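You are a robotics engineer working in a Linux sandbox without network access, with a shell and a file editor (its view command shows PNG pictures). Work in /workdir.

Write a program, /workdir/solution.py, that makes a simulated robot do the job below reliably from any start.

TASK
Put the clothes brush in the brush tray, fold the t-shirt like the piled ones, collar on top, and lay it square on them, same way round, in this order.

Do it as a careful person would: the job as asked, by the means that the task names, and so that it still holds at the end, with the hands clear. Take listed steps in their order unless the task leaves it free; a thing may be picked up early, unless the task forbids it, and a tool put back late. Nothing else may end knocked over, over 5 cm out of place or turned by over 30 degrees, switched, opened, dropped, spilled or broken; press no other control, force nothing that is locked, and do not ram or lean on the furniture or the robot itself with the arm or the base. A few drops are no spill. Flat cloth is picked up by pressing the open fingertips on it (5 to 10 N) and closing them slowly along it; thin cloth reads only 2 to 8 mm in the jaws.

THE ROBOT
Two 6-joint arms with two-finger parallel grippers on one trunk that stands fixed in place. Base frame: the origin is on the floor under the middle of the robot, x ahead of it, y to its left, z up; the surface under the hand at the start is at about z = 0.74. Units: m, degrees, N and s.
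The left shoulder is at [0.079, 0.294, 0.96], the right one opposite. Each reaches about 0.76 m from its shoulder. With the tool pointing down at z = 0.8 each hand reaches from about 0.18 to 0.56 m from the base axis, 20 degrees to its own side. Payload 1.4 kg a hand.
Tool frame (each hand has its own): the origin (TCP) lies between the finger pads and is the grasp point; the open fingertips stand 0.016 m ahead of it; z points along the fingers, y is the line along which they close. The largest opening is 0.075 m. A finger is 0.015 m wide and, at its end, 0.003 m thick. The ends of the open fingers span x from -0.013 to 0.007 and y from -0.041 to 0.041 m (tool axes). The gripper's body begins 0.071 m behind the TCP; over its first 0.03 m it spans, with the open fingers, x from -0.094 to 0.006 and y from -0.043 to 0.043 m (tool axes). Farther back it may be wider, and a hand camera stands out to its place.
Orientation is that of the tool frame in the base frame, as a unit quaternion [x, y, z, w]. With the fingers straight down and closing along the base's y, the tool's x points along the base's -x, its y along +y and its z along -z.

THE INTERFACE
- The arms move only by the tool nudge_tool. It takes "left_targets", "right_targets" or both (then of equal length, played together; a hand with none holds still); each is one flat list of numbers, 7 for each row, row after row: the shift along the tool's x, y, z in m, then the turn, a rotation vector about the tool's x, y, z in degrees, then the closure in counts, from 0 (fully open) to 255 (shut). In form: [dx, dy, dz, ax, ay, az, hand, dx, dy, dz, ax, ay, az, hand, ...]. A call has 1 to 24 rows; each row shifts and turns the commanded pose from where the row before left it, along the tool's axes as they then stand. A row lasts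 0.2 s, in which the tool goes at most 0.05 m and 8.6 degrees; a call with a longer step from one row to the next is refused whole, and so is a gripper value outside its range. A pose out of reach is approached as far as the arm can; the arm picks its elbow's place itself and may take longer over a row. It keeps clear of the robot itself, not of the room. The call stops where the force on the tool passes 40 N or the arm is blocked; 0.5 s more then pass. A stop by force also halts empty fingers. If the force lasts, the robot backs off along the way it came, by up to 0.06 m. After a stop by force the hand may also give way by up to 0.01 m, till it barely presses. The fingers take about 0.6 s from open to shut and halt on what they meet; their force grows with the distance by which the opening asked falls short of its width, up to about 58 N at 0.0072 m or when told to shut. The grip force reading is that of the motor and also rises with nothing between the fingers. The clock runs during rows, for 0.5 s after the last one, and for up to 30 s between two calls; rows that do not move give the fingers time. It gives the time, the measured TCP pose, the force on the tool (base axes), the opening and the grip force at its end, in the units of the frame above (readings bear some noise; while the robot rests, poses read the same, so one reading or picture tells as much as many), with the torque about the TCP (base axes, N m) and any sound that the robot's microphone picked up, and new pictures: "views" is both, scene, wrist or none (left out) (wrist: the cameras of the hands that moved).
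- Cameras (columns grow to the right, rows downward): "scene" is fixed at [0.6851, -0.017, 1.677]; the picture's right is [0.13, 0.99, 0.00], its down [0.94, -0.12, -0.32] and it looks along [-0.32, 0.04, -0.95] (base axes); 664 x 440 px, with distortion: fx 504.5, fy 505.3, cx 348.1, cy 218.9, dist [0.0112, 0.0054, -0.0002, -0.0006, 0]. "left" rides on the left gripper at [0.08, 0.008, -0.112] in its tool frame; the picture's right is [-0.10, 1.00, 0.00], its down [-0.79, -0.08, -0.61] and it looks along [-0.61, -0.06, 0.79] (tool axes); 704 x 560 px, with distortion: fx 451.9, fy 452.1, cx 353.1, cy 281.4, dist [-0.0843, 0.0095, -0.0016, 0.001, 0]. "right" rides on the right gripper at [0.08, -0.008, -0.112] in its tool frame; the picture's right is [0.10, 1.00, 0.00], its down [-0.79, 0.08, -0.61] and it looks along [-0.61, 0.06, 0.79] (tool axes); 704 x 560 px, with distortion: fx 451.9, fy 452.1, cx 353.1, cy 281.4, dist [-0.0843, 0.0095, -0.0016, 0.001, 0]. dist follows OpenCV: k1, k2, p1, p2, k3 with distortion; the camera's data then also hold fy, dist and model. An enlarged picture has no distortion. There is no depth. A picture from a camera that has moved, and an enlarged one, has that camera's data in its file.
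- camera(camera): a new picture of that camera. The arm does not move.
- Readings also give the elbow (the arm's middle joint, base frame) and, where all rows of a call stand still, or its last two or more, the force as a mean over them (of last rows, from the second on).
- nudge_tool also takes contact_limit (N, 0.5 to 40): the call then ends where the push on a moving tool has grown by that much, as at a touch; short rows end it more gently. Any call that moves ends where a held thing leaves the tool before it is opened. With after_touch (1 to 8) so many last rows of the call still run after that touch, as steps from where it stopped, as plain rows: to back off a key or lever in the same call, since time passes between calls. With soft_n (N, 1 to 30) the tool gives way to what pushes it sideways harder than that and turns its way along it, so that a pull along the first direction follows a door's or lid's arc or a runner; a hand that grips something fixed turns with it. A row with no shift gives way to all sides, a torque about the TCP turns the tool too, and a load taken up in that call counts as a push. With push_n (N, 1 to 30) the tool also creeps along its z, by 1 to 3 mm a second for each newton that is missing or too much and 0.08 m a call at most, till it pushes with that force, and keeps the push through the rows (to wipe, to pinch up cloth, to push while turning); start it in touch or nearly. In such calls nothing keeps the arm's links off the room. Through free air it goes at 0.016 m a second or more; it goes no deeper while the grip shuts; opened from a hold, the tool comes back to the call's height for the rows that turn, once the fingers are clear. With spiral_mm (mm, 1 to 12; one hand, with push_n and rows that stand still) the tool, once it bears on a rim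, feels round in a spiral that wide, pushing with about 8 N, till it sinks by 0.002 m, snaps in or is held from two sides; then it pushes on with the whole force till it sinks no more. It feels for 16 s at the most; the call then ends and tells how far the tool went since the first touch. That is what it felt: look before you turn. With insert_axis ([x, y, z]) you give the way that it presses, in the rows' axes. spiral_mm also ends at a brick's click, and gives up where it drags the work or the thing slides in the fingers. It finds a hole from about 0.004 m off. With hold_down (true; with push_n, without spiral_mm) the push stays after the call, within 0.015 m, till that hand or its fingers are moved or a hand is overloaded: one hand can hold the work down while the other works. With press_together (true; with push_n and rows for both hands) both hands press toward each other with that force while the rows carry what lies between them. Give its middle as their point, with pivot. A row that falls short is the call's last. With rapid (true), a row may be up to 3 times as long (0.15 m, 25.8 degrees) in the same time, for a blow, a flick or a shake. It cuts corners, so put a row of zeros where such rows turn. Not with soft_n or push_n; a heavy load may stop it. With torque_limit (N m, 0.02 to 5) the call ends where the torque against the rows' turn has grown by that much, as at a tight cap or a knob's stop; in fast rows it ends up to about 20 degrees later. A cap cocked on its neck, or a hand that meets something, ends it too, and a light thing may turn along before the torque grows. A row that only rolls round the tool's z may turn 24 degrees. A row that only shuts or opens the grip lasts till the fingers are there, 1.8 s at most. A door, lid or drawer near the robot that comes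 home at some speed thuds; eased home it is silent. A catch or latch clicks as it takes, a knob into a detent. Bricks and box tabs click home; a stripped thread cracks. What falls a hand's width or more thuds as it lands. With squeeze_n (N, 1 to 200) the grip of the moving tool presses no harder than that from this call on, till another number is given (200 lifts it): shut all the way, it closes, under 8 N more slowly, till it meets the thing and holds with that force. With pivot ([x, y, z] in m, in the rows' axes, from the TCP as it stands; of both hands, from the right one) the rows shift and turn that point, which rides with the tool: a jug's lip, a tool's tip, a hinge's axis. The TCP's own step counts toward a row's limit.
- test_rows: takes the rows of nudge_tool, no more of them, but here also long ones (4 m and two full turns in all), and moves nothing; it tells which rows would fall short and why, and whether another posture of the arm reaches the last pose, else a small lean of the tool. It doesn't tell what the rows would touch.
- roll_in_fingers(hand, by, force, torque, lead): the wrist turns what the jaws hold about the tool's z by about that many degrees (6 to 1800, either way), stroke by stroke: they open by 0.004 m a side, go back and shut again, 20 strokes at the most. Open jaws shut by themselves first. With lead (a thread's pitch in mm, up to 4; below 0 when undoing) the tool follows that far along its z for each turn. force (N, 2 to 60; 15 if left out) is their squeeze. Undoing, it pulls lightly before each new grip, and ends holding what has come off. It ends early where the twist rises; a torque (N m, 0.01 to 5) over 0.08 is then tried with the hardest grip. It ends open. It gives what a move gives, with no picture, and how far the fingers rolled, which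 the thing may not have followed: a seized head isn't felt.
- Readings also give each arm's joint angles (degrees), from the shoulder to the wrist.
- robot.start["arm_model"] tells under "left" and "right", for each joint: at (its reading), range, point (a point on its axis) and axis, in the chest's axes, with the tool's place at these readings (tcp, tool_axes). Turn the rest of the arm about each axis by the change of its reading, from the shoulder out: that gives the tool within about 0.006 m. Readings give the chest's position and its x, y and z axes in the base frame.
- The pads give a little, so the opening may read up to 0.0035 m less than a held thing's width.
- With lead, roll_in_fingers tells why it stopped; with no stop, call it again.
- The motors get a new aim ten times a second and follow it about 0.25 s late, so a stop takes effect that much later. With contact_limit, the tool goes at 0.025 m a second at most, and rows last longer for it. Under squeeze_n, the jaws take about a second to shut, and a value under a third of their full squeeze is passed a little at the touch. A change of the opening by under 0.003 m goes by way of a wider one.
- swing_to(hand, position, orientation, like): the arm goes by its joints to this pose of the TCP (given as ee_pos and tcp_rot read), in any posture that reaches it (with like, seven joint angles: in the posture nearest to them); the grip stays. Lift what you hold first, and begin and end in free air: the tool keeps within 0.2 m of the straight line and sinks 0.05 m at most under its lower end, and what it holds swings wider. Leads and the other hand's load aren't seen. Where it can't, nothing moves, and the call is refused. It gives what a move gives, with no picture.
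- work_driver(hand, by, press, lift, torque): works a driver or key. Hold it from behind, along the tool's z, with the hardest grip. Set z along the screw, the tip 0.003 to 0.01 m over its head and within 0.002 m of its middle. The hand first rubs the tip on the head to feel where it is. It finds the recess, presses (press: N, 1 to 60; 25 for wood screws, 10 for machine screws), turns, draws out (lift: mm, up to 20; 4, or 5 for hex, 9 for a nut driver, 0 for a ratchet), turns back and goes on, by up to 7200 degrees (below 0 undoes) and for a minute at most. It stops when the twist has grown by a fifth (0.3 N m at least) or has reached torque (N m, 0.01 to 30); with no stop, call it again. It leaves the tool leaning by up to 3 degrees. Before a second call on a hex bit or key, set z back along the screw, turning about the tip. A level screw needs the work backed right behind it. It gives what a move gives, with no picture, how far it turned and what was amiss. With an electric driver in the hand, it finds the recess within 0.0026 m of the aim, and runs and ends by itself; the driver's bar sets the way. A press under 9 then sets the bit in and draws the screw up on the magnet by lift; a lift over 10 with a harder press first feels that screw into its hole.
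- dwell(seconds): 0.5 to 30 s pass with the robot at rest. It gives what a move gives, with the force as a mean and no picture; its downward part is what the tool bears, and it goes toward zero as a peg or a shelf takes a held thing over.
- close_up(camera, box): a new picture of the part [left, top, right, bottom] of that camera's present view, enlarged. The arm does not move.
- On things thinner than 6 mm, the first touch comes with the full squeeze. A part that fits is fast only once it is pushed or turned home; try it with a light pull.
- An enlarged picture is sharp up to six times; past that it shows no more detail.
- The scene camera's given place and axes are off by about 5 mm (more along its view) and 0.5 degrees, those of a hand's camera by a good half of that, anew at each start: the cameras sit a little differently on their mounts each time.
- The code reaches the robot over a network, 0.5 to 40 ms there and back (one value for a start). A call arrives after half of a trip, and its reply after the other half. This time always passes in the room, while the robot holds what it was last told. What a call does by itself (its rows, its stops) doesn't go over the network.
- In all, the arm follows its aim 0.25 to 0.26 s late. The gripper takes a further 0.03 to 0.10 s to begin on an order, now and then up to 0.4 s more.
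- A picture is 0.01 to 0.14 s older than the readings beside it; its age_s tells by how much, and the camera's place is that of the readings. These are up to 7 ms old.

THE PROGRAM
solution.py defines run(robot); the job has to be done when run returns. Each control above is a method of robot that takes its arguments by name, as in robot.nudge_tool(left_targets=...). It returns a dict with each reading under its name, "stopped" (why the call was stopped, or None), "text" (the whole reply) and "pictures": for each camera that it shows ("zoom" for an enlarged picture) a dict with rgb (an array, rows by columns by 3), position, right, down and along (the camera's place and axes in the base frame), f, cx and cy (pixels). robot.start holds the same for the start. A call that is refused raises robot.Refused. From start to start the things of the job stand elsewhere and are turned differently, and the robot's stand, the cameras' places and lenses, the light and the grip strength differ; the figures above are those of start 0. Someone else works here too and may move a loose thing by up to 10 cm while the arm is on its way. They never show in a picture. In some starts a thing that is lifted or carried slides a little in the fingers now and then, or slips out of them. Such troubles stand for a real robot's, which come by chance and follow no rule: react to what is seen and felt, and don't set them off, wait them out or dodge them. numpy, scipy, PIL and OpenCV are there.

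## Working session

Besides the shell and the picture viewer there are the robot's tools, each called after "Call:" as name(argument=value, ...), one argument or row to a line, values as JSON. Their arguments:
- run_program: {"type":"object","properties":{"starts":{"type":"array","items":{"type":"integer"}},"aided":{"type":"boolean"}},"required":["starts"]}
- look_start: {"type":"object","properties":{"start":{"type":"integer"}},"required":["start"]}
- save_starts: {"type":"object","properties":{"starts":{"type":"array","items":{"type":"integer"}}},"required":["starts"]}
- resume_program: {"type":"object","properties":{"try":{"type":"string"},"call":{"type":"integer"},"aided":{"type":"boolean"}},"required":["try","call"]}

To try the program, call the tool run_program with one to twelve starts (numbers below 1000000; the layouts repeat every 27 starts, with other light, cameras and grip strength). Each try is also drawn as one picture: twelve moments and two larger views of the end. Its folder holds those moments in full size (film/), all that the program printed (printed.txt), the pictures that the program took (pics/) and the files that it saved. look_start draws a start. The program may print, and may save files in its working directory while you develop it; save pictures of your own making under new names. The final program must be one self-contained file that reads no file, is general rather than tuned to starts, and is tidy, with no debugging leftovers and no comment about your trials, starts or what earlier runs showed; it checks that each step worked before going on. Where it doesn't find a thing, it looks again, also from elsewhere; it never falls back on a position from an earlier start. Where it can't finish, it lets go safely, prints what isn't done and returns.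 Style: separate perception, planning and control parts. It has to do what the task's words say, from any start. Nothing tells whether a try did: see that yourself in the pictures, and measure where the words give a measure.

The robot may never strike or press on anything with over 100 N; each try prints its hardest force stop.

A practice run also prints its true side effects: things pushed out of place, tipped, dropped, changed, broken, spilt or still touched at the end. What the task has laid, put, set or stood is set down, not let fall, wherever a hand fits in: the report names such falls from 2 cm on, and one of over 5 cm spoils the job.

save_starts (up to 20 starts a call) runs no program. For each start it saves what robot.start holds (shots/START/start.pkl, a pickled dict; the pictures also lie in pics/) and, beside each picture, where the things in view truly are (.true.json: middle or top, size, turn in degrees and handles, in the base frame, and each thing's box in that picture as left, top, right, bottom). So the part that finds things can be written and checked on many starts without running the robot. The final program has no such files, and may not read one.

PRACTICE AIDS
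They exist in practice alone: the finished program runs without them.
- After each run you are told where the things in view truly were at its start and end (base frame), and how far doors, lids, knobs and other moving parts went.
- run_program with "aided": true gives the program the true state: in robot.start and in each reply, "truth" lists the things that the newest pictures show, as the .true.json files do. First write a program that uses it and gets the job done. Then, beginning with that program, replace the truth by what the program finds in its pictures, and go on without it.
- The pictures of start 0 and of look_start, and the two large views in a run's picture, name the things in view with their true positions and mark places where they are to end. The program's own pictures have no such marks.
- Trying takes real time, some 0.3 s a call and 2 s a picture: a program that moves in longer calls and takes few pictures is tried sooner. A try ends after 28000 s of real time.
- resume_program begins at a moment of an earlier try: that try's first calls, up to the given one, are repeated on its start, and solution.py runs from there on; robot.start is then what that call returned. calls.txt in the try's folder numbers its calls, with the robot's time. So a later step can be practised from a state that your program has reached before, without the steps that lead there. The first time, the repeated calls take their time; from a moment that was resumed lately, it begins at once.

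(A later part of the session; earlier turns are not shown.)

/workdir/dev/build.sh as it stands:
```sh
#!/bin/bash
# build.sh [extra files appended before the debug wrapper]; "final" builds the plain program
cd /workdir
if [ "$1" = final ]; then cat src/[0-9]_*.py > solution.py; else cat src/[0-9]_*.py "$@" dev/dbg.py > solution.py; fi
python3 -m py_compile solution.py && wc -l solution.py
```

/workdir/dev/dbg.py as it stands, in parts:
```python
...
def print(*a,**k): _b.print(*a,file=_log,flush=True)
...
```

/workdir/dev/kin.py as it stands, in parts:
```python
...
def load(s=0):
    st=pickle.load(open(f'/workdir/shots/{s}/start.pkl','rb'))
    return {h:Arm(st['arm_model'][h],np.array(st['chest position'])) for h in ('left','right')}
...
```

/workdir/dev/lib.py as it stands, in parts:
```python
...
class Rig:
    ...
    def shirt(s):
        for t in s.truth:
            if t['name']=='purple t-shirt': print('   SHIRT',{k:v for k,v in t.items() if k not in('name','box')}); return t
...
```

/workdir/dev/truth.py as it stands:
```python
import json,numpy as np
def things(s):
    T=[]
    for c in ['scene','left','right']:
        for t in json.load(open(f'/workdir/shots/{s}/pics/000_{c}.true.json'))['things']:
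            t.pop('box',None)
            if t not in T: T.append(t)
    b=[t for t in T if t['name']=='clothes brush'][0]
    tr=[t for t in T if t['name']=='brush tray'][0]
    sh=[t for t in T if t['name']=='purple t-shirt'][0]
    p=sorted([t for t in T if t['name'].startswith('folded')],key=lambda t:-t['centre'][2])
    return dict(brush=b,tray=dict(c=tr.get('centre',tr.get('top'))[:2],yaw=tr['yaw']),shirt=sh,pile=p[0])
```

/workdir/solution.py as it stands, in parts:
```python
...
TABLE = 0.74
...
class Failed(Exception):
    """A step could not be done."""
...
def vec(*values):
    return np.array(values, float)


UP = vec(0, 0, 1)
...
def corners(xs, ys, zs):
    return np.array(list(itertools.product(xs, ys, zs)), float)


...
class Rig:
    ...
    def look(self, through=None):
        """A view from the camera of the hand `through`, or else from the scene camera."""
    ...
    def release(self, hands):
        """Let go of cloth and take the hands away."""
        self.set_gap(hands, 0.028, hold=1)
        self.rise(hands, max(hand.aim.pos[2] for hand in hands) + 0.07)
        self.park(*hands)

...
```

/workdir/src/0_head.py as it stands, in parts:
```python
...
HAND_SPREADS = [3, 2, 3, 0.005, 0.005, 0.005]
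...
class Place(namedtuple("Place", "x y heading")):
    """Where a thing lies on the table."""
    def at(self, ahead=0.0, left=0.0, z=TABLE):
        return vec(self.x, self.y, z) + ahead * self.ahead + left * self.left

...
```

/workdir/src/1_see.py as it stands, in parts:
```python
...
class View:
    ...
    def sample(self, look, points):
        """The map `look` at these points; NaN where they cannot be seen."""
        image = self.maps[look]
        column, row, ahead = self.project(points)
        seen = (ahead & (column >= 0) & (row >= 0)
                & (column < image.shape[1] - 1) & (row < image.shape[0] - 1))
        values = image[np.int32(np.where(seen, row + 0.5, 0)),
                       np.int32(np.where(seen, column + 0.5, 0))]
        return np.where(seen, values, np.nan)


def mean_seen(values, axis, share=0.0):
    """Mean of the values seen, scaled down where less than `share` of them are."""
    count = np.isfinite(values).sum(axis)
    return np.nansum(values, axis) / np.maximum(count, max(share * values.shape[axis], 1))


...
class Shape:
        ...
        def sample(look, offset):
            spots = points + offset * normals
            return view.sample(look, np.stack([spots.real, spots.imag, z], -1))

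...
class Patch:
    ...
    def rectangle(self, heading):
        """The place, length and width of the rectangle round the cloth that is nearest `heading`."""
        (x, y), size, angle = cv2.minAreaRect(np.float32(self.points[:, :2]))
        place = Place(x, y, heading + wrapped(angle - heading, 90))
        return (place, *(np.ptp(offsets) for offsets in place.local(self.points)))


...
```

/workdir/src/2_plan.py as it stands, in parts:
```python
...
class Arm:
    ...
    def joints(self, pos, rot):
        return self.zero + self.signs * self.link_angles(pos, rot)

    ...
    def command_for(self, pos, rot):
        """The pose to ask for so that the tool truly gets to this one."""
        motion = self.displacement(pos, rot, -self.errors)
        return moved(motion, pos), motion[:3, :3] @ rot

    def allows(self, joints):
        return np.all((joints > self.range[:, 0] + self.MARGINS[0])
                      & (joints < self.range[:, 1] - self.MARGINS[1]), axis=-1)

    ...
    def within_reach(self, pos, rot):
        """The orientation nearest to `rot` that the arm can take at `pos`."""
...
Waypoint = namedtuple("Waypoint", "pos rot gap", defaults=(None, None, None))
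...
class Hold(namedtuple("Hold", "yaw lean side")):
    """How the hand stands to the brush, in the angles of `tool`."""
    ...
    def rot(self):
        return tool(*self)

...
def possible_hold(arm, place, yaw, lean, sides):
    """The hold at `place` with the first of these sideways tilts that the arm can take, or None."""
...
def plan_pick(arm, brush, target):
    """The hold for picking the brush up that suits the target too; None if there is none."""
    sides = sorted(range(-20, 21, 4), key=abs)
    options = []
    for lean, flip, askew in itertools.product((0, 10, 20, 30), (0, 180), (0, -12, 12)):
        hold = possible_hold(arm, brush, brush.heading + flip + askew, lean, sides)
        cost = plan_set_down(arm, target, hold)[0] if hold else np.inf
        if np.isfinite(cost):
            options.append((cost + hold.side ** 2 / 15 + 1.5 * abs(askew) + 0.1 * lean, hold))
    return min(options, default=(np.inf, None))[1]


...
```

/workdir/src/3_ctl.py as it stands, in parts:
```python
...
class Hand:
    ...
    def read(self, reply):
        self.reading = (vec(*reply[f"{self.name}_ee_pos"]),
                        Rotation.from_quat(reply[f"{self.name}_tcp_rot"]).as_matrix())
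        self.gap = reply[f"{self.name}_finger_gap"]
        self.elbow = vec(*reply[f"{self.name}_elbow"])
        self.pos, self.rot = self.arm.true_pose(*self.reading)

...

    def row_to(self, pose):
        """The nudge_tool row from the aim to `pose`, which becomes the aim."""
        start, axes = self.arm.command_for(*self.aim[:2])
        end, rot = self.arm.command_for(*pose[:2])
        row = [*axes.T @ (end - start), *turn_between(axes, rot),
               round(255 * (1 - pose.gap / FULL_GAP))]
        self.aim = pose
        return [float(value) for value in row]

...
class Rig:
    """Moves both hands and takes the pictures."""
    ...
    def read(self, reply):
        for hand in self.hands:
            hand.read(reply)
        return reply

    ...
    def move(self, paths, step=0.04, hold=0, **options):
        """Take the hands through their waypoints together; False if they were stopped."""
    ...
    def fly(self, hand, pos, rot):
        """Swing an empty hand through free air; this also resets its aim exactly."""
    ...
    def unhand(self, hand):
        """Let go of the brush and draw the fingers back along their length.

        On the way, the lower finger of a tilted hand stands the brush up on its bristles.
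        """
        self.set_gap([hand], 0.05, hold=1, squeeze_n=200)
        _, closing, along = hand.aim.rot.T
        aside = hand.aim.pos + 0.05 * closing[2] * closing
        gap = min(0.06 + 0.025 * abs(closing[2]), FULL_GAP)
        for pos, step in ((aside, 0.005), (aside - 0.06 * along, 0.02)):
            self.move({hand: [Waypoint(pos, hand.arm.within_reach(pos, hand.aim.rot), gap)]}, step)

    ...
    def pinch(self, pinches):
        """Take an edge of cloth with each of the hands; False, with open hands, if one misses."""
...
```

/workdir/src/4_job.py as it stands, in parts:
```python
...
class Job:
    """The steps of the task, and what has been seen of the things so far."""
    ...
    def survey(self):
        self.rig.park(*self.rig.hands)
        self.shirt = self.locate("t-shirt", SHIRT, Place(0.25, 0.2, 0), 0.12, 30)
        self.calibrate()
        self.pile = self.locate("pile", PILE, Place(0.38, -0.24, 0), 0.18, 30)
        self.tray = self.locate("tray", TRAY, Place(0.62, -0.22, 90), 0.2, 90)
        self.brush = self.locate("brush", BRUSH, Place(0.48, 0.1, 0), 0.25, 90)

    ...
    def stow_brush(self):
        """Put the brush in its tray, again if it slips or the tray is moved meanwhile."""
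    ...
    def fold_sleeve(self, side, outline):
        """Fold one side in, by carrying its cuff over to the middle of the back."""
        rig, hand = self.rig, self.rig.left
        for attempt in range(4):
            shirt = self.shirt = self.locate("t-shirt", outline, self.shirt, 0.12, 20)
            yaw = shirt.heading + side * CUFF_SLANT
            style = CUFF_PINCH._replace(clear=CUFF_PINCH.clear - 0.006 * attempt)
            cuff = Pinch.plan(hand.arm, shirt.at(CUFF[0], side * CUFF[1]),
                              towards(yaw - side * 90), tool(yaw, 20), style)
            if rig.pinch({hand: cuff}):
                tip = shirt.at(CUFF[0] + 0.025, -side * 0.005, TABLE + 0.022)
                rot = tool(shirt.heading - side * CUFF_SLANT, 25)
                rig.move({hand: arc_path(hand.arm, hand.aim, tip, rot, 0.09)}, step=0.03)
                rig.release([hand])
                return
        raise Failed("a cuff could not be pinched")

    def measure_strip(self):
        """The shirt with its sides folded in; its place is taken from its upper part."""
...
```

```bash
cd /workdir; cat > /tmp/r3.py <<'E'
exec(open('/workdir/dev/off.py').read())
st=pickle.load(open('/workdir/shots/0/start.pkl','rb'))
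class R: start=st
rig=Rig(R); rng=np.random.default_rng(0); arm=rig.right.arm; print(arm.range)
for s in (0,3,4,7):
    t=things(s); b=Place(*t['brush']['centre'][:2],t['brush']['yaw']); tr=Place(*t['tray']['c'],t['tray']['yaw']); o=''
    for k in range(12):
        arm.errors=rng.normal(size=6)*HAND_SPREADS*(k>0)
        if not plan_pick(arm,b,tr):
            print(s,arm.errors)
            for h in (Hold(b.heading+12,30,20),Hold(b.heading+12,30,24),Hold(b.heading,30,20),Hold(b.heading+192,0,-20)):
                print('  ',np.round(h),[np.round(arm.joints(*arm.command_for(b.at(z=h.height+l),h.rot))) for l in (0,0.05)])
E
python3 /tmp/r3.py; grep -h "calibrate" runs/03[23]*/log.txt | grep -v cam | grep -v swing | cut -c16-120
```

```text
[[-148.  173.]
 [ -88.  118.]
 [   2.  175.]
 [ -88.   88.]
 [   2.  178.]
 [-118.  118.]]
0 [-6.975 -0.438 -3.738 -0.004 -0.003 -0.002]
   [-13.  30.  20.] [array([ 48.,  71.,  40.,  44., 107.,  65.]), array([ 48.,  70.,  30.,  55., 107.,  65.])]
   [-13.  30.  24.] [array([ 47.,  66.,  51.,  35., 105.,  66.]), array([ 47.,  63.,  46.,  43., 105.,  66.])]
   [-25.  30.  20.] [array([ 50.,  77.,  27.,  55., 114.,  78.]), array([ 50.,  79.,  14.,  68., 114.,  78.])]
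   [167.   0. -20.] [array([  48.,   84.,   14.,   72.,   81., -114.]), array([  48.,   78.,   14.,   77.,   81., -114.])]
3 [-6.75   0.773 -1.745  0.001 -0.     0.001]
   [-13.  30.  20.] [array([ 48.,  70.,  44.,  42., 106.,  63.]), array([ 48.,  68.,  37.,  51., 106.,  63.])]
   [-13.  30.  24.] [array([ 47.,  65.,  54.,  33., 104.,  64.]), array([ 47.,  62.,  49.,  41., 104.,  64.])]
   [-25.  30.  20.] [array([ 50.,  74.,  34.,  51., 113.,  76.]), array([ 50.,  76.,  20.,  64., 113.,  76.])]
   [167.   0. -20.] [array([  48.,   84.,   14.,   72.,   80., -116.]), array([  48.,   78.,   14.,   77.,   80., -116.])]
3 [-7.096  2.457  1.019  0.002  0.002  0.002]
   [-13.  30.  20.] [array([ 48.,  70.,  43.,  42., 104.,  60.]), array([ 48.,  68.,  36.,  52., 104.,  60.])]
   [-13.  30.  24.] [array([ 47.,  65.,  54.,  33., 103.,  61.]), array([ 47.,  62.,  49.,  42., 103.,  61.])]
   [-25.  30.  20.] [array([ 49.,  74.,  34.,  52., 111.,  72.]), array([ 49.,  77.,  18.,  65., 111.,  72.])]
   [167.   0. -20.] [array([  47.,   83.,   16.,   71.,   78., -119.]), array([  47.,   78.,   14.,   77.,   78., -119.])]
7 [-3.768 -2.363 -5.306 -0.005 -0.016 -0.006]
   [ 0. 30. 20.] [array([41., 70., 43., 36., 98., 50.]), array([41., 68., 35., 45., 98., 50.])]
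   [ 0. 30. 24.] [array([40., 67., 51., 29., 95., 51.]), array([40., 64., 46., 37., 95., 51.])]
   [-12.  30.  20.] [array([ 42.,  71.,  42.,  38., 106.,  61.]), array([ 42.,  69.,  34.,  48., 106.,  61.])]
   [180.   0. -20.] [array([  41.,   83.,   14.,   73.,   77., -132.]), array([  41.,   78.,   14.,   78.,   77., -132.])]
 [-0.103  0.072 -0.176  0.     0.    -0.003  2.743 -0.472  2.039 -0.    -0.003 -0.002 -0.186  0.056  0.10
 [-3.405  0.376  0.034  0.001 -0.002 -0.002  1.17  -1.9    3.45  -0.002 -0.002 -0.     0.148 -0.04   0.03
 [ 3.959 -1.339 -2.097 -0.003 -0.003 -0.002 -0.118 -0.789 -5.572  0.004  0.    -0.001  0.112  0.08  -0.09
 [-0.182 -0.083 -0.028 -0.001 -0.001  0.001  5.614  1.953  0.15  -0.002 -0.    -0.003  0.036 -0.128  0.16
 [ 3.782 -1.142 -4.001  0.003  0.001 -0.006  2.004 -0.587 -0.551  0.    -0.005 -0.002  0.073  0.144 -0.09
 [ 1.722 -0.156  2.113 -0.    -0.004 -0.    -2.243 -0.037 -3.159  0.001  0.001  0.001  0.148  0.198 -0.24
 [ 0.468 -1.065  1.477  0.003 -0.001 -0.002  1.426  0.134  1.174  0.002 -0.002 -0.002  0.105  0.5   -0.24
 [ 1.415  0.248  1.449  0.003 -0.002 -0.002 -2.865  1.163 -2.471  0.002 -0.001  0.003  0.119  0.542 -0.27
 [ 2.772 -0.105 -2.667 -0.002  0.003  0.    -1.154 -2.269  1.541 -0.     0.    -0.003 -0.361 -0.057 -0.16
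 [-1.844  0.901 -1.44   0.    -0.002  0.001  2.287  1.285 -0.526  0.003 -0.002 -0.002  0.083  0.217 -0.21
 [-3.526  0.408  0.2    0.001 -0.002 -0.002  1.068 -1.975  3.513 -0.002 -0.002 -0.001  0.128 -0.066  0.10
 [ 6.082 -1.075 -1.611  0.001  0.003 -0.     0.372 -0.617 -5.599  0.002 -0.003  0.001 -0.111  0.239 -0.20
 [-1.153  3.322 -1.221  0.    -0.003  0.001 -2.213 -1.434  0.528 -0.005  0.002  0.006  0.038 -0.416 -0.08
 [-0.245 -0.17  -0.104 -0.001 -0.002  0.001  5.594  2.033  0.19  -0.002  0.    -0.003  0.034 -0.153  0.17
 [ 3.697 -1.036 -3.786  0.003  0.    -0.007  1.987 -0.555 -0.396 -0.    -0.004 -0.003  0.075  0.143 -0.12
 [ 3.268 -0.198 -3.605  0.002  0.003 -0.001  1.817 -0.504 -0.679  0.002 -0.005 -0.005 -0.008  0.499  0.03
 [ 2.553 -0.475 -4.941 -0.001 -0.003 -0.005  1.98  -0.787 -1.093  0.002  0.    -0.001  0.032  0.101  0.12
 [ 1.422  0.052  1.134  0.002 -0.004 -0.001 -2.207  0.433 -3.353  0.003  0.002 -0.002  0.078  0.553 -0.17
```

```bash
cd /workdir; sed -i 's/sides = sorted(range(-20, 21, 4), key=abs)/sides = sorted(range(-24, 25, 4), key=abs)/' src/2_plan.py; python3 /tmp/r2.py | cut -c1-150
cat > /tmp/x_brush.py <<'E'
_pp=plan_pick; _first=[]
def plan_pick(arm,b,t):
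    if _force and not _first: _first.append(1); return None
    r=_pp(arm,b,t); print('     plan_pick',r and np.round(r)); return r
def experiment(robot):
    global _force
    job=Job(robot); job.survey(); _force=job.brush.y>0.12; job.stow_brush()
E
dev/build.sh /tmp/x_brush.py
```

```text
0 (0.470 0.140 -25.0)  0/-20/-4 0/-20/0 0/24/-32 0/-20/0 0/-20/0 0/-24/0 0/-20/-4 0/-16/0 0/-16/0 0/-24/-4 0/-20/-4 0/-16/-4 0.7s
3 (0.470 0.140 -25.0)  0/-20/0 0/-20/0 0/20/4 0/-20/0 0/16/8 0/20/4 0/24/4 0/-16/0 0/-20/0 0/24/4 0/-16/0 0/24/4 0.1s
4 (0.520 0.090 -25.0)  0/16/20 0/24/16 0/20/20 0/20/20 0/16/16 0/20/16 0/-20/-20 0/-24/-16 0/20/12 0/24/16 0/-20/-16 0/20/16 0.7s
7 (0.517 0.097 -12.0)  0/16/-20 0/16/-20 0/16/-24 0/24/-36 0/8/-4 0/16/-24 0/12/-12 12/16/-24 0/16/-20 0/4/-8 0/12/-12 0/16/-20 0.5s
12 (0.470 0.140 -25.0)  0/-20/8 0/20/-4 0/16/0 0/-20/8 0/-16/8 0/-24/8 0/-16/8 0/16/0 0/-20/8 0/-16/8 0/12/-4 0/12/-4 0.5s
15 (0.470 0.140 -25.0)  0/-20/8 0/16/-12 0/16/-8 0/20/-12 0/20/-8 0/16/-8 0/12/-8 0/20/-12 0/-20/8 0/-20/8 0/20/-4 0/20/-4 0.3s
18 (0.470 0.140 -25.0)  0/-20/0 0/16/0 0/-16/0 0/-20/4 0/20/0 0/-24/4 0/20/-4 0/20/0 0/16/0 0/20/0 0/-20/0 0/-24/0 0.2s
20 (0.520 0.090 -25.0)  0/-20/0 0/16/8 0/12/4 0/20/8 0/16/8 0/16/0 0/16/4 0/16/8 0/-20/0 0/16/0 0/16/8 0/16/8 0.4s
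21 (0.468 0.157 -9.0)  0/16/-8 0/20/-12 0/20/-12 0/16/-8 0/20/-12 0/16/-8 0/20/-12 0/16/-8 0/20/-12 0/24/-12 0/12/-8 0/20/-12 0.1s
25 (0.522 0.094 -7.0)  0/16/4 0/12/4 0/20/4 0/12/8 0/12/4 0/12/8 0/12/4 0/12/8 0/16/4 0/24/4 0/12/8 0/16/4 0.2s
26 (0.470 0.140 -25.0)  0/-20/8 0/-24/8 0/20/-8 0/20/-8 0/20/-4 0/-16/8 0/16/-8 0/-20/8 0/24/-8 0/-20/8 0/20/-8 0/16/-4 0.3s
1357 solution.py
```

Call:
run_program(
  starts=[31,0,21,23,7,20],
  aided=true,
)

```text
start 31: the program ran to its end; ended at 35 s after 39 calls; force stops 0; side effects: none; picture: runs/034_start31/film.png
truly, at the start (base frame, m): clothes brush middle [0.52, 0.09, 0.761], turned -25.0 degrees; brush tray top [0.721, -0.203, 0.744], turned -82.0 degrees; purple t-shirt middle [0.519, 0.19, 0.742], its own corners (two of the hem, then the upper outer ends) [[0.259, 0.008, 0.742], [0.259, 0.372, 0.743], [0.646, 0.465, 0.743], [0.646, -0.085, 0.743]], the middle of its top edge [0.743, 0.19, 0.742], 100% lying open; folded purple t-shirt middle [0.378, -0.247, 0.792], turned -90.0 degrees; folded purple t-shirt middle [0.378, -0.246, 0.771], turned -88.0 degrees; folded purple t-shirt middle [0.382, -0.253, 0.75], turned -91.0 degrees
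truly, at the end (base frame, m): clothes brush middle [0.737, -0.192, 0.761], turned -74.0 degrees; brush tray top [0.721, -0.203, 0.744], turned -82.0 degrees; purple t-shirt middle [0.519, 0.19, 0.742], its own corners (two of the hem, then the upper outer ends) [[0.259, 0.008, 0.742], [0.259, 0.372, 0.742], [0.646, 0.465, 0.742], [0.645, -0.084, 0.742]], the middle of its top edge [0.743, 0.19, 0.742], 100% lying open; folded purple t-shirt middle [0.378, -0.247, 0.792], turned -90.0 degrees; folded purple t-shirt middle [0.378, -0.246, 0.771], turned -88.0 degrees; folded purple t-shirt middle [0.382, -0.253, 0.75], turned -91.0 degrees

start 0: the program ran to its end; ended at 53 s after 55 calls; force stops 0; side effects: none; picture: runs/034_start0/film.png
truly, at the start (base frame, m): clothes brush middle [0.47, 0.14, 0.761], turned -25.0 degrees; brush tray top [0.613, -0.196, 0.744], turned -108.0 degrees; purple t-shirt middle [0.469, 0.24, 0.742], its own corners (two of the hem, then the upper outer ends) [[0.209, 0.058, 0.742], [0.209, 0.422, 0.743], [0.596, 0.515, 0.743], [0.596, -0.035, 0.743]], the middle of its top edge [0.693, 0.24, 0.742], 100% lying open; folded purple t-shirt middle [0.334, -0.216, 0.792], turned -90.0 degrees; folded purple t-shirt middle [0.334, -0.214, 0.771], turned -89.0 degrees; folded purple t-shirt middle [0.337, -0.222, 0.75], turned -91.0 degrees; brush tray middle [0.613, -0.196, 0.752], turned -108.0 degrees
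truly, at the end (base frame, m): clothes brush middle [0.607, -0.203, 0.761], turned 72.0 degrees; brush tray top [0.614, -0.196, 0.744], turned -108.0 degrees; purple t-shirt middle [0.469, 0.24, 0.742], its own corners (two of the hem, then the upper outer ends) [[0.209, 0.058, 0.742], [0.209, 0.422, 0.742], [0.596, 0.515, 0.742], [0.596, -0.035, 0.742]], the middle of its top edge [0.693, 0.24, 0.742], 100% lying open; folded purple t-shirt middle [0.334, -0.216, 0.792], turned -90.0 degrees; folded purple t-shirt middle [0.334, -0.214, 0.771], turned -89.0 degrees; folded purple t-shirt middle [0.337, -0.222, 0.75], turned -91.0 degrees

start 21: the program ran to its end; ended at 53 s after 55 calls; force stops 0; side effects: none; picture: runs/034_start21/film.png
truly, at the start (base frame, m): clothes brush middle [0.468, 0.157, 0.761], turned -9.0 degrees; brush tray top [0.556, -0.198, 0.744], turned -83.0 degrees; purple t-shirt middle [0.469, 0.24, 0.742], its own corners (two of the hem, then the upper outer ends) [[0.209, 0.058, 0.742], [0.209, 0.422, 0.743], [0.596, 0.515, 0.743], [0.596, -0.035, 0.743]], the middle of its top edge [0.693, 0.24, 0.742], 100% lying open; folded purple t-shirt middle [0.328, -0.216, 0.792], turned -92.0 degrees; folded purple t-shirt middle [0.325, -0.217, 0.771], turned -91.0 degrees; folded purple t-shirt middle [0.331, -0.225, 0.75], turned -94.0 degrees; brush tray middle [0.556, -0.198, 0.752], turned -83.0 degrees
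truly, at the end (base frame, m): clothes brush middle [0.545, -0.197, 0.761], turned -81.0 degrees; brush tray top [0.556, -0.198, 0.744], turned -83.0 degrees; purple t-shirt middle [0.469, 0.24, 0.742], its own corners (two of the hem, then the upper outer ends) [[0.21, 0.057, 0.742], [0.209, 0.422, 0.743], [0.596, 0.515, 0.742], [0.596, -0.035, 0.742]], the middle of its top edge [0.693, 0.24, 0.742], 100% lying open; folded purple t-shirt middle [0.328, -0.216, 0.792], turned -92.0 degrees; folded purple t-shirt middle [0.325, -0.217, 0.771], turned -91.0 degrees

start 23: the program ran to its end; ended at 36 s after 39 calls; force stops 0; side effects: none; picture: runs/034_start23/film.png
truly, at the start (base frame, m): clothes brush middle [0.472, 0.038, 0.761], turned -12.0 degrees; brush tray top [0.662, -0.302, 0.744], turned -90.0 degrees; purple t-shirt middle [0.469, 0.14, 0.742], its own corners (two of the hem, then the upper outer ends) [[0.209, -0.042, 0.742], [0.209, 0.322, 0.743], [0.596, 0.415, 0.743], [0.596, -0.135, 0.743]], the middle of its top edge [0.693, 0.14, 0.742], 100% lying open; folded purple t-shirt middle [0.334, -0.242, 0.792], turned -88.0 degrees; folded purple t-shirt middle [0.336, -0.239, 0.771], turned -87.0 degrees; folded purple t-shirt middle [0.339, -0.247, 0.75], turned -90.0 degrees
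truly, at the end (base frame, m): clothes brush middle [0.661, -0.321, 0.761], turned -91.0 degrees; brush tray top [0.662, -0.302, 0.744], turned -90.0 degrees; purple t-shirt middle [0.469, 0.14, 0.742], its own corners (two of the hem, then the upper outer ends) [[0.209, -0.042, 0.742], [0.209, 0.322, 0.743], [0.596, 0.415, 0.742], [0.596, -0.134, 0.742]], the middle of its top edge [0.693, 0.14, 0.742], 100% lying open; folded purple t-shirt middle [0.334, -0.242, 0.792], turned -88.0 degrees; folded purple t-shirt middle [0.336, -0.239, 0.771], turned -87.0 degrees; folded purple t-shirt middle [0.339, -0.247, 0.75], turned -90.0 degrees

start 7: the program ran to its end; ended at 35 s after 39 calls; force stops 0; side effects: none; picture: runs/034_start7/film.png
truly, at the start (base frame, m): clothes brush middle [0.517, 0.097, 0.761], turned -12.0 degrees; brush tray top [0.658, -0.208, 0.744], turned -121.0 degrees; purple t-shirt middle [0.519, 0.19, 0.742], its own corners (two of the hem, then the upper outer ends) [[0.259, 0.008, 0.742], [0.259, 0.372, 0.743], [0.646, 0.465, 0.743], [0.646, -0.085, 0.743]], the middle of its top edge [0.743, 0.19, 0.742], 100% lying open; folded purple t-shirt middle [0.383, -0.24, 0.792], turned -88.0 degrees; folded purple t-shirt middle [0.384, -0.238, 0.771], turned -87.0 degrees; folded purple t-shirt middle [0.388, -0.245, 0.75], turned -90.0 degrees
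truly, at the end (base frame, m): clothes brush middle [0.653, -0.206, 0.761], turned 55.0 degrees; brush tray top [0.658, -0.208, 0.744], turned -121.0 degrees; purple t-shirt middle [0.518, 0.186, 0.742], its own corners (two of the hem, then the upper outer ends) [[0.257, 0.007, 0.742], [0.262, 0.371, 0.742], [0.645, 0.459, 0.742], [0.643, -0.088, 0.742]], the middle of its top edge [0.741, 0.185, 0.742], 100% lying open; folded purple t-shirt middle [0.383, -0.24, 0.792], turned -88.0 degrees; folded purple t-shirt middle [0.384, -0.238, 0.771], turned -87.0 degrees; folded purple t-shirt middle [0.388, -0.245, 0.75], turned -90.0 degrees

start 20: the program ran to its end; ended at 35 s after 39 calls; force stops 0; side effects: none; picture: runs/034_start20/film.png
truly, at the start (base frame, m): clothes brush middle [0.52, 0.09, 0.761], turned -25.0 degrees; brush tray top [0.643, -0.305, 0.744], turned -102.0 degrees; purple t-shirt middle [0.519, 0.19, 0.742], its own corners (two of the hem, then the upper outer ends) [[0.259, 0.008, 0.742], [0.259, 0.372, 0.743], [0.646, 0.465, 0.743], [0.646, -0.085, 0.743]], the middle of its top edge [0.743, 0.19, 0.742], 100% lying open; folded purple t-shirt middle [0.375, -0.238, 0.792], turned -89.0 degrees; folded purple t-shirt middle [0.376, -0.235, 0.771], turned -87.0 degrees; folded purple t-shirt middle [0.38, -0.243, 0.75], turned -90.0 degrees; brush tray middle [0.643, -0.305, 0.752], turned -102.0 degrees
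truly, at the end (base frame, m): clothes brush middle [0.653, -0.311, 0.761], turned -103.0 degrees; brush tray top [0.643, -0.305, 0.744], turned -102.0 degrees; purple t-shirt middle [0.519, 0.19, 0.742], its own corners (two of the hem, then the upper outer ends) [[0.259, 0.008, 0.742], [0.259, 0.372, 0.743], [0.646, 0.464, 0.742], [0.646, -0.085, 0.742]], the middle of its top edge [0.743, 0.19, 0.742], 100% lying open; folded purple t-shirt middle [0.375, -0.238, 0.792], turned -89.0 degrees; folded purple t-shirt middle [0.376, -0.235, 0.771], turned -87.0 degrees; folded purple t-shirt middle [0.38, -0.243, 0.75], turned -90.0 degrees
```

```bash
cd /workdir; python3 - <<'E'
def sub(p,a,b):
    s=open(p).read(); assert s.count(a)==1,(p,a,s.count(a)); open(p,'w').write(s.replace(a,b))
p='src/2_plan.py'
sub(p,'''    for lean, flip, askew in itertools.product((0, 10, 20, 30), (0, 180), (0, -12, 12)):
        hold = possible_hold(arm, brush, brush.heading + flip + askew, lean, sides)
''','''    for lean, flip in itertools.product((0, 10, 20, 30), (0, 180)):
        hold = possible_hold(arm, brush, brush.heading + flip, lean, sides)
''')
sub(p,' + 1.5 * abs(askew) + 0.1 * lean',' + 0.1 * lean')
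p='src/4_job.py'
sub(p,'''                rig.release([hand])
                return
        raise Failed("a cuff could not be pinched")
''','''                rig.release([hand])
                if not rig.look().shows_cloth(cuff.edge + 0.02 * cuff.inward):
                    return
        raise Failed("a sleeve could not be folded in")
''')
p='src/1_see.py'
sub(p,'''        return np.where(seen, values, np.nan)

''','''        return np.where(seen, values, np.nan)

    def shows_cloth(self, spot):
        steps = np.linspace(-0.01, 0.01, 5)
        return mean_seen(self.sample("cloth", spot + corners(steps, steps, [0])), 0) > 0.7

''')
E
dev/build.sh final; awk 'length>100{print FILENAME": "FNR": "length": "$0}' src/*.py; python3 -m pyflakes solution.py 2>&1 | head; python3 - <<'E'
import ast,re
s=open('/workdir/solution.py').read(); t=ast.parse(s)
names=[n.name for n in ast.walk(t) if isinstance(n,(ast.FunctionDef,ast.ClassDef))]+[x.id for n in t.body if isinstance(n,ast.Assign) for x in n.targets if isinstance(x,ast.Name)]+[a.asname or a.name for n in t.body if isinstance(n,(ast.Import,ast.ImportFrom)) for a in n.names]
print([n for n in names if len(re.findall(r'\b'+n+r'\b',s))<2])
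E
```

```text
1243 solution.py
src/1_see.py: 184: 102:         piece = ndimage.binary_fill_holes(pieces == np.bincount(middle, minlength=2)[1:].argmax() + 1)
src/1_see.py: 195: 101:         """The place, length and width of the rectangle round the cloth that is nearest `heading`."""
src/2_plan.py: 138: 103:     """Cost and hold for laying a brush, picked up with `first`, lengthwise and upright at `target`."""
src/2_plan.py: 202: 102:     """An orientation near `yaw` 0 that leans back to keep the hand's camera off the robot's stand."""
src/2_plan.py: 234: 102:     tip = shirt.at(min(ahead, 0.042) if at_hem else ahead, side * (half - 0.015 - way), TABLE + 0.015)
src/3_ctl.py: 196: 103:             self.fly(hand, pinch.tcp + 0.08 * UP - 0.07 * pinch.rot[:, 2] + vec(0.03, 0, 0), pinch.rot)
src/3_ctl.py: 245: 102:         self.move({hand: [Waypoint(pos, hand.arm.within_reach(pos, hand.aim.rot))]}, contact_limit=12)
python3.13: No module named pyflakes
['run']
```

```bash
cd /workdir; python3 - <<'E'
def sub(p,a,b):
    s=open(p).read(); assert s.count(a)==1,(p,a,s.count(a)); open(p,'w').write(s.replace(a,b))
p='src/1_see.py'
sub(p,'''        piece = ndimage.binary_fill_holes(pieces == np.bincount(middle, minlength=2)[1:].argmax() + 1)
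''','''        largest = np.bincount(middle, minlength=2)[1:].argmax() + 1
        piece = ndimage.binary_fill_holes(pieces == largest)
''')
sub(p,'"""The place, length and width of the rectangle round the cloth that is nearest `heading`."""','"""Place (heading near `heading`), length and width of the rectangle round the cloth."""')
sub(p,'(x, y), size, angle = cv2','(x, y), _, angle = cv2')
p='src/2_plan.py'
sub(p,'"""Cost and hold for laying a brush, picked up with `first`, lengthwise and upright at `target`."""','"""Cost and hold for standing a brush, picked up with `first`, lengthwise at `target`."""')
sub(p,'''"""An orientation near `yaw` 0 that leans back to keep the hand's camera off the robot's stand."""''','''"""An orientation that leans back near the robot, to keep the hand's camera off its stand."""''')
sub(p,'''    tip = shirt.at(min(ahead, 0.042) if at_hem else ahead, side * (half - 0.015 - way), TABLE + 0.015)
''','''    if at_hem:
        ahead = min(ahead, 0.042)
    tip = shirt.at(ahead, side * (half - 0.015 - way), TABLE + 0.015)
''')
p='src/3_ctl.py'
sub(p,'''            self.fly(hand, pinch.tcp + 0.08 * UP - 0.07 * pinch.rot[:, 2] + vec(0.03, 0, 0), pinch.rot)
''','''            self.fly(hand, pinch.tcp + vec(0.03, 0, 0.08) - 0.07 * pinch.rot[:, 2], pinch.rot)
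''')
sub(p,'''        self.move({hand: [Waypoint(pos, hand.arm.within_reach(pos, hand.aim.rot))]}, contact_limit=12)
''','''        self.move({hand: [hand.shifted_to(pos)]}, contact_limit=12)
''')
sub(p,'''            self.move({hand: [Waypoint(pos, hand.arm.within_reach(pos, hand.aim.rot))]
                       for hand, pos in targets.items()})
''','''            self.move({hand: [hand.shifted_to(pos)] for hand, pos in targets.items()})
''')
sub(p,'''[Waypoint(pos, hand.arm.within_reach(pos, hand.aim.rot), gap)]}, step)''','''[hand.shifted_to(pos, gap)]}, step)''')
sub(p,'''    def row_to(self, pose):''','''    def shifted_to(self, pos, gap=None):
        """The waypoint at `pos` that turns the hand as little as its reach allows."""
        return Waypoint(pos, self.arm.within_reach(pos, self.aim.rot), gap)

    def row_to(self, pose):''')
E
dev/build.sh final; awk 'length>100' solution.py; ls runs/034_start0/pics | tail -3; cat runs/034_start0/pics/$(ls runs/034_start0/pics | tail -2 | head -1) | head -c 700; echo; tail -3 runs/034_start0/calls.txt | cut -c1-200; cat dev/view.py | head -8
```

```text
1249 solution.py
060_scene.png
061_scene.json
061_scene.png
{"position": [0.6851, -0.017, 1.677], "right": [0.1285, 0.9917, 0.0], "down": [0.9394, -0.1217, -0.3206], "along": [-0.3179, 0.0412, -0.9472], "f": 504.5, "cx": 348.1, "cy": 218.9, "fy": 505.3, "dist": [0.0112, 0.0054, -0.0002, -0.0006, 0], "model": "radial", "age_s": 0.035}
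53 53.2 s swing_to
54 53.2 s camera
55 53.4 s camera
import numpy as np, cv2, json, sys, glob, os
from PIL import Image
def loadpic(f):
    p={k:(np.array(v) if isinstance(v,list) else v) for k,v in json.load(open(f[:-4]+'.json')).items()}
    p['rgb']=np.array(Image.open(f).convert('RGB')); return p
def project(p,P):
    d=np.asarray(P,float)-p['position']; z=d@p['along']; x=d@p['right']/z; y=d@p['down']/z
    k1,k2,p1,p2,k3=p.get('dist',np.zeros(5)); r=x*x+y*y; g=1+r*(k1+r*(k2+r*k3))
```

Call:
run_program(
  starts=[100,101,102,103,104,105,106,107,108,109],
)

```text
start 100: the program ran to its end; ended at 160 s after 130 calls; force stops 0; side effects: none; picture: runs/035_start100/film.png
truly, at the start (base frame, m): clothes brush middle [0.47, 0.09, 0.761], turned -25.0 degrees; brush tray top [0.588, -0.279, 0.744], turned -65.0 degrees; purple t-shirt middle [0.469, 0.19, 0.742], its own corners (two of the hem, then the upper outer ends) [[0.209, 0.008, 0.742], [0.209, 0.372, 0.743], [0.596, 0.465, 0.743], [0.596, -0.085, 0.743]], the middle of its top edge [0.693, 0.19, 0.742], 100% lying open; folded purple t-shirt middle [0.326, -0.256, 0.792], turned -90.0 degrees; folded purple t-shirt middle [0.327, -0.255, 0.771], turned -89.0 degrees; folded purple t-shirt middle [0.33, -0.263, 0.75], turned -91.0 degrees
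truly, at the end (base frame, m): clothes brush middle [0.589, -0.276, 0.761], turned -63.0 degrees; brush tray top [0.588, -0.279, 0.744], turned -65.0 degrees; purple t-shirt middle [0.315, -0.25, 0.819], its own corners (two of the hem, then the upper outer ends) [[0.384, -0.187, 0.81], [0.397, -0.325, 0.807], [0.369, -0.271, 0.812], [0.364, -0.245, 0.831]], the middle of its top edge [0.437, -0.248, 0.804], 27% lying open; folded purple t-shirt middle [0.326, -0.256, 0.792], turned -90.0 degrees; folded purple t-shirt middle [0.327, -0.255, 0.771], turned -89.0 degrees; folded purple t-shirt middle [0.33, -0.263, 0.75], turned -91.0 degrees

start 101: the program ran to its end; ended at 185 s after 147 calls; force stops 0; side effects: none; picture: runs/035_start101/film.png
truly, at the start (base frame, m): clothes brush middle [0.52, 0.09, 0.761], turned -25.0 degrees; brush tray top [0.643, -0.305, 0.744], turned -102.0 degrees; purple t-shirt middle [0.519, 0.19, 0.742], its own corners (two of the hem, then the upper outer ends) [[0.259, 0.008, 0.742], [0.259, 0.372, 0.743], [0.646, 0.465, 0.743], [0.646, -0.085, 0.743]], the middle of its top edge [0.743, 0.19, 0.742], 100% lying open; folded purple t-shirt middle [0.375, -0.238, 0.792], turned -89.0 degrees; folded purple t-shirt middle [0.376, -0.235, 0.771], turned -87.0 degrees; folded purple t-shirt middle [0.38, -0.243, 0.75], turned -90.0 degrees
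truly, at the end (base frame, m): clothes brush middle [0.651, -0.305, 0.761], turned -90.0 degrees; brush tray top [0.643, -0.305, 0.744], turned -102.0 degrees; purple t-shirt middle [0.377, -0.229, 0.815], its own corners (two of the hem, then the upper outer ends) [[0.508, -0.152, 0.809], [0.485, -0.312, 0.811], [0.412, -0.215, 0.815], [0.425, -0.238, 0.817]], the middle of its top edge [0.493, -0.235, 0.803], 29% lying open; folded purple t-shirt middle [0.375, -0.238, 0.792], turned -89.0 degrees; folded purple t-shirt middle [0.376, -0.235, 0.771], turned -87.0 degrees; folded purple t-shirt middle [0.38, -0.243, 0.75], turned -90.0 degrees

start 102: the program ran to its end; ended at 182 s after 156 calls; force stops 0; side effects: none; picture: runs/035_start102/film.png
truly, at the start (base frame, m): clothes brush middle [0.468, 0.157, 0.761], turned -9.0 degrees; brush tray top [0.556, -0.198, 0.744], turned -83.0 degrees; purple t-shirt middle [0.469, 0.24, 0.742], its own corners (two of the hem, then the upper outer ends) [[0.209, 0.058, 0.742], [0.209, 0.422, 0.743], [0.596, 0.515, 0.743], [0.596, -0.035, 0.743]], the middle of its top edge [0.693, 0.24, 0.742], 100% lying open; folded purple t-shirt middle [0.328, -0.216, 0.792], turned -92.0 degrees; folded purple t-shirt middle [0.325, -0.217, 0.771], turned -91.0 degrees; folded purple t-shirt middle [0.331, -0.225, 0.75], turned -94.0 degrees; brush tray middle [0.556, -0.198, 0.752], turned -83.0 degrees
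truly, at the end (base frame, m): clothes brush middle [0.555, -0.193, 0.761], turned -83.0 degrees; brush tray top [0.556, -0.198, 0.744], turned -83.0 degrees; purple t-shirt middle [0.318, -0.21, 0.817], its own corners (two of the hem, then the upper outer ends) [[0.449, -0.155, 0.809], [0.408, -0.272, 0.82], [0.346, -0.173, 0.815], [0.328, -0.271, 0.832]], the middle of its top edge [0.431, -0.212, 0.807], 26% lying open; folded purple t-shirt middle [0.328, -0.216, 0.792], turned -92.0 degrees; folded purple t-shirt middle [0.325, -0.217, 0.771], turned -91.0 degrees; folded purple t-shirt middle [0.331, -0.225, 0.75], turned -94.0 degrees

start 103: the program ran to its end; ended at 179 s after 143 calls; force stops 0; side effects: none; picture: runs/035_start103/film.png
truly, at the start (base frame, m): clothes brush middle [0.464, 0.131, 0.761], turned -13.0 degrees; brush tray top [0.62, -0.167, 0.744], turned -99.0 degrees; purple t-shirt middle [0.469, 0.24, 0.742], its own corners (two of the hem, then the upper outer ends) [[0.209, 0.058, 0.742], [0.209, 0.422, 0.743], [0.596, 0.515, 0.743], [0.596, -0.035, 0.743]], the middle of its top edge [0.693, 0.24, 0.742], 100% lying open; folded purple t-shirt middle [0.334, -0.216, 0.792], turned -90.0 degrees; folded purple t-shirt middle [0.334, -0.214, 0.771], turned -89.0 degrees; folded purple t-shirt middle [0.337, -0.222, 0.75], turned -91.0 degrees; brush tray middle [0.62, -0.167, 0.752], turned -99.0 degrees
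truly, at the end (base frame, m): clothes brush middle [0.634, -0.164, 0.761], turned -87.0 degrees; brush tray top [0.62, -0.167, 0.744], turned -99.0 degrees; purple t-shirt middle [0.322, -0.212, 0.816], its own corners (two of the hem, then the upper outer ends) [[0.454, -0.131, 0.804], [0.381, -0.315, 0.817], [0.375, -0.196, 0.813], [0.362, -0.224, 0.822]], the middle of its top edge [0.439, -0.209, 0.804], 29% lying open; folded purple t-shirt middle [0.334, -0.216, 0.792], turned -90.0 degrees; folded purple t-shirt middle [0.334, -0.214, 0.771], turned -89.0 degrees; folded purple t-shirt middle [0.337, -0.222, 0.75], turned -91.0 degrees

start 104: the program ran to its end; ended at 193 s after 154 calls; force stops 0; side effects: none; picture: runs/035_start104/film.png
truly, at the start (base frame, m): clothes brush middle [0.472, 0.038, 0.761], turned -12.0 degrees; brush tray top [0.662, -0.302, 0.744], turned -90.0 degrees; purple t-shirt middle [0.469, 0.14, 0.742], its own corners (two of the hem, then the upper outer ends) [[0.209, -0.042, 0.742], [0.209, 0.322, 0.743], [0.596, 0.415, 0.743], [0.596, -0.135, 0.743]], the middle of its top edge [0.693, 0.14, 0.742], 100% lying open; folded purple t-shirt middle [0.334, -0.242, 0.792], turned -88.0 degrees; folded purple t-shirt middle [0.336, -0.239, 0.771], turned -87.0 degrees; folded purple t-shirt middle [0.339, -0.247, 0.75], turned -90.0 degrees
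truly, at the end (base frame, m): clothes brush middle [0.671, -0.313, 0.761], turned -90.0 degrees; brush tray top [0.662, -0.302, 0.744], turned -90.0 degrees; purple t-shirt middle [0.321, -0.246, 0.814], its own corners (two of the hem, then the upper outer ends) [[0.427, -0.198, 0.821], [0.444, -0.353, 0.803], [0.373, -0.221, 0.808], [0.342, -0.269, 0.811]], the middle of its top edge [0.435, -0.241, 0.814], 29% lying open; folded purple t-shirt middle [0.334, -0.242, 0.792], turned -88.0 degrees; folded purple t-shirt middle [0.336, -0.239, 0.771], turned -87.0 degrees; folded purple t-shirt middle [0.339, -0.247, 0.75], turned -90.0 degrees

start 105: the program ran to its end; ended at 155 s after 119 calls; force stops 0; side effects: none; picture: runs/035_start105/film.png
truly, at the start (base frame, m): clothes brush middle [0.52, 0.09, 0.761], turned -25.0 degrees; brush tray top [0.629, -0.244, 0.744], turned -82.0 degrees; purple t-shirt middle [0.519, 0.19, 0.742], its own corners (two of the hem, then the upper outer ends) [[0.259, 0.008, 0.742], [0.259, 0.372, 0.743], [0.646, 0.465, 0.743], [0.646, -0.085, 0.743]], the middle of its top edge [0.743, 0.19, 0.742], 100% lying open; folded purple t-shirt middle [0.384, -0.266, 0.792], turned -90.0 degrees; folded purple t-shirt middle [0.384, -0.264, 0.771], turned -89.0 degrees; folded purple t-shirt middle [0.387, -0.272, 0.75], turned -91.0 degrees; brush tray middle [0.629, -0.244, 0.752], turned -82.0 degrees
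truly, at the end (base frame, m): clothes brush middle [0.63, -0.234, 0.761], turned -78.0 degrees; brush tray top [0.629, -0.244, 0.744], turned -82.0 degrees; purple t-shirt middle [0.382, -0.259, 0.817], its own corners (two of the hem, then the upper outer ends) [[0.488, -0.193, 0.805], [0.458, -0.319, 0.809], [0.435, -0.257, 0.822], [0.414, -0.288, 0.835]], the middle of its top edge [0.498, -0.26, 0.804], 28% lying open; folded purple t-shirt middle [0.384, -0.266, 0.792], turned -90.0 degrees; folded purple t-shirt middle [0.384, -0.264, 0.771], turned -89.0 degrees; folded purple t-shirt middle [0.387, -0.272, 0.75], turned -91.0 degrees

start 106: the program ran to its end; ended at 154 s after 132 calls; force stops 0; side effects: none; picture: runs/035_start106/film.png
truly, at the start (base frame, m): clothes brush middle [0.522, 0.094, 0.761], turned -7.0 degrees; brush tray top [0.623, -0.269, 0.744], turned -96.0 degrees; purple t-shirt middle [0.519, 0.19, 0.742], its own corners (two of the hem, then the upper outer ends) [[0.259, 0.008, 0.742], [0.259, 0.372, 0.743], [0.646, 0.465, 0.743], [0.646, -0.085, 0.743]], the middle of its top edge [0.743, 0.19, 0.742], 100% lying open; folded purple t-shirt middle [0.377, -0.251, 0.792], turned -89.0 degrees; folded purple t-shirt middle [0.378, -0.249, 0.771], turned -88.0 degrees; folded purple t-shirt middle [0.38, -0.257, 0.75], turned -90.0 degrees; brush tray middle [0.623, -0.269, 0.752], turned -96.0 degrees
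truly, at the end (base frame, m): clothes brush middle [0.626, -0.257, 0.761], turned -87.0 degrees; brush tray top [0.623, -0.269, 0.744], turned -96.0 degrees; purple t-shirt middle [0.371, -0.238, 0.815], its own corners (two of the hem, then the upper outer ends) [[0.466, -0.199, 0.812], [0.491, -0.316, 0.811], [0.43, -0.227, 0.813], [0.405, -0.264, 0.812]], the middle of its top edge [0.489, -0.25, 0.804], 29% lying open; folded purple t-shirt middle [0.377, -0.251, 0.792], turned -89.0 degrees; folded purple t-shirt middle [0.378, -0.249, 0.771], turned -88.0 degrees; folded purple t-shirt middle [0.38, -0.257, 0.75], turned -90.0 degrees

start 107: the program ran to its end; ended at 145 s after 126 calls; force stops 0; side effects: none; picture: runs/035_start107/film.png
truly, at the start (base frame, m): clothes brush middle [0.47, 0.14, 0.761], turned -25.0 degrees; brush tray top [0.596, -0.259, 0.744], turned -93.0 degrees; purple t-shirt middle [0.469, 0.24, 0.742], its own corners (two of the hem, then the upper outer ends) [[0.209, 0.058, 0.742], [0.209, 0.422, 0.743], [0.596, 0.515, 0.743], [0.596, -0.035, 0.743]], the middle of its top edge [0.693, 0.24, 0.742], 100% lying open; folded purple t-shirt middle [0.334, -0.216, 0.792], turned -90.0 degrees; folded purple t-shirt middle [0.334, -0.214, 0.771], turned -89.0 degrees; folded purple t-shirt middle [0.337, -0.222, 0.75], turned -91.0 degrees; brush tray middle [0.596, -0.259, 0.752], turned -93.0 degrees
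truly, at the end (base frame, m): clothes brush middle [0.602, -0.267, 0.761], turned -92.0 degrees; brush tray top [0.596, -0.259, 0.744], turned -93.0 degrees; purple t-shirt middle [0.332, -0.212, 0.817], its own corners (two of the hem, then the upper outer ends) [[0.414, -0.108, 0.811], [0.437, -0.292, 0.809], [0.381, -0.21, 0.811], [0.368, -0.214, 0.813]], the middle of its top edge [0.452, -0.222, 0.803], 29% lying open; folded purple t-shirt middle [0.334, -0.216, 0.792], turned -90.0 degrees; folded purple t-shirt middle [0.334, -0.214, 0.771], turned -89.0 degrees; folded purple t-shirt middle [0.337, -0.222, 0.75], turned -91.0 degrees

start 108: the program ran to its end; ended at 149 s after 130 calls; force stops 0; side effects: none; picture: runs/035_start108/film.png
truly, at the start (base frame, m): clothes brush middle [0.47, 0.14, 0.761], turned -25.0 degrees; brush tray top [0.613, -0.196, 0.744], turned -108.0 degrees; purple t-shirt middle [0.469, 0.24, 0.742], its own corners (two of the hem, then the upper outer ends) [[0.209, 0.058, 0.742], [0.209, 0.422, 0.743], [0.596, 0.515, 0.743], [0.596, -0.035, 0.743]], the middle of its top edge [0.693, 0.24, 0.742], 100% lying open; folded purple t-shirt middle [0.334, -0.216, 0.792], turned -90.0 degrees; folded purple t-shirt middle [0.334, -0.214, 0.771], turned -89.0 degrees; folded purple t-shirt middle [0.337, -0.222, 0.75], turned -91.0 degrees
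truly, at the end (base frame, m): clothes brush middle [0.617, -0.2, 0.761], turned -108.0 degrees; brush tray top [0.613, -0.196, 0.744], turned -108.0 degrees; purple t-shirt middle [0.324, -0.216, 0.814], its own corners (two of the hem, then the upper outer ends) [[0.43, -0.097, 0.785], [0.411, -0.318, 0.823], [0.375, -0.235, 0.808], [0.383, -0.24, 0.823]], the middle of its top edge [0.446, -0.234, 0.804], 31% lying open; folded purple t-shirt middle [0.334, -0.216, 0.792], turned -90.0 degrees; folded purple t-shirt middle [0.334, -0.214, 0.771], turned -89.0 degrees; folded purple t-shirt middle [0.337, -0.222, 0.75], turned -91.0 degrees

start 109: the program ran to its end; ended at 179 s after 143 calls; force stops 0; side effects: none; picture: runs/035_start109/film.png
truly, at the start (base frame, m): clothes brush middle [0.468, 0.094, 0.761], turned -19.0 degrees; brush tray top [0.635, -0.279, 0.744], turned -98.0 degrees; purple t-shirt middle [0.469, 0.19, 0.742], its own corners (two of the hem, then the upper outer ends) [[0.209, 0.008, 0.742], [0.209, 0.372, 0.743], [0.596, 0.465, 0.743], [0.596, -0.085, 0.743]], the middle of its top edge [0.693, 0.19, 0.742], 100% lying open; folded purple t-shirt middle [0.329, -0.237, 0.792], turned -92.0 degrees; folded purple t-shirt middle [0.326, -0.237, 0.771], turned -91.0 degrees; folded purple t-shirt middle [0.332, -0.245, 0.75], turned -93.0 degrees; brush tray middle [0.635, -0.279, 0.752], turned -98.0 degrees
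truly, at the end (base frame, m): clothes brush middle [0.647, -0.285, 0.761], turned -98.0 degrees; brush tray top [0.635, -0.279, 0.744], turned -98.0 degrees; purple t-shirt middle [0.322, -0.241, 0.816], its own corners (two of the hem, then the upper outer ends) [[0.398, -0.177, 0.817], [0.422, -0.348, 0.802], [0.386, -0.229, 0.819], [0.367, -0.267, 0.819]], the middle of its top edge [0.444, -0.234, 0.804], 30% lying open; folded purple t-shirt middle [0.329, -0.237, 0.792], turned -92.0 degrees; folded purple t-shirt middle [0.326, -0.237, 0.771], turned -91.0 degrees; folded purple t-shirt middle [0.332, -0.245, 0.75], turned -93.0 degrees
```

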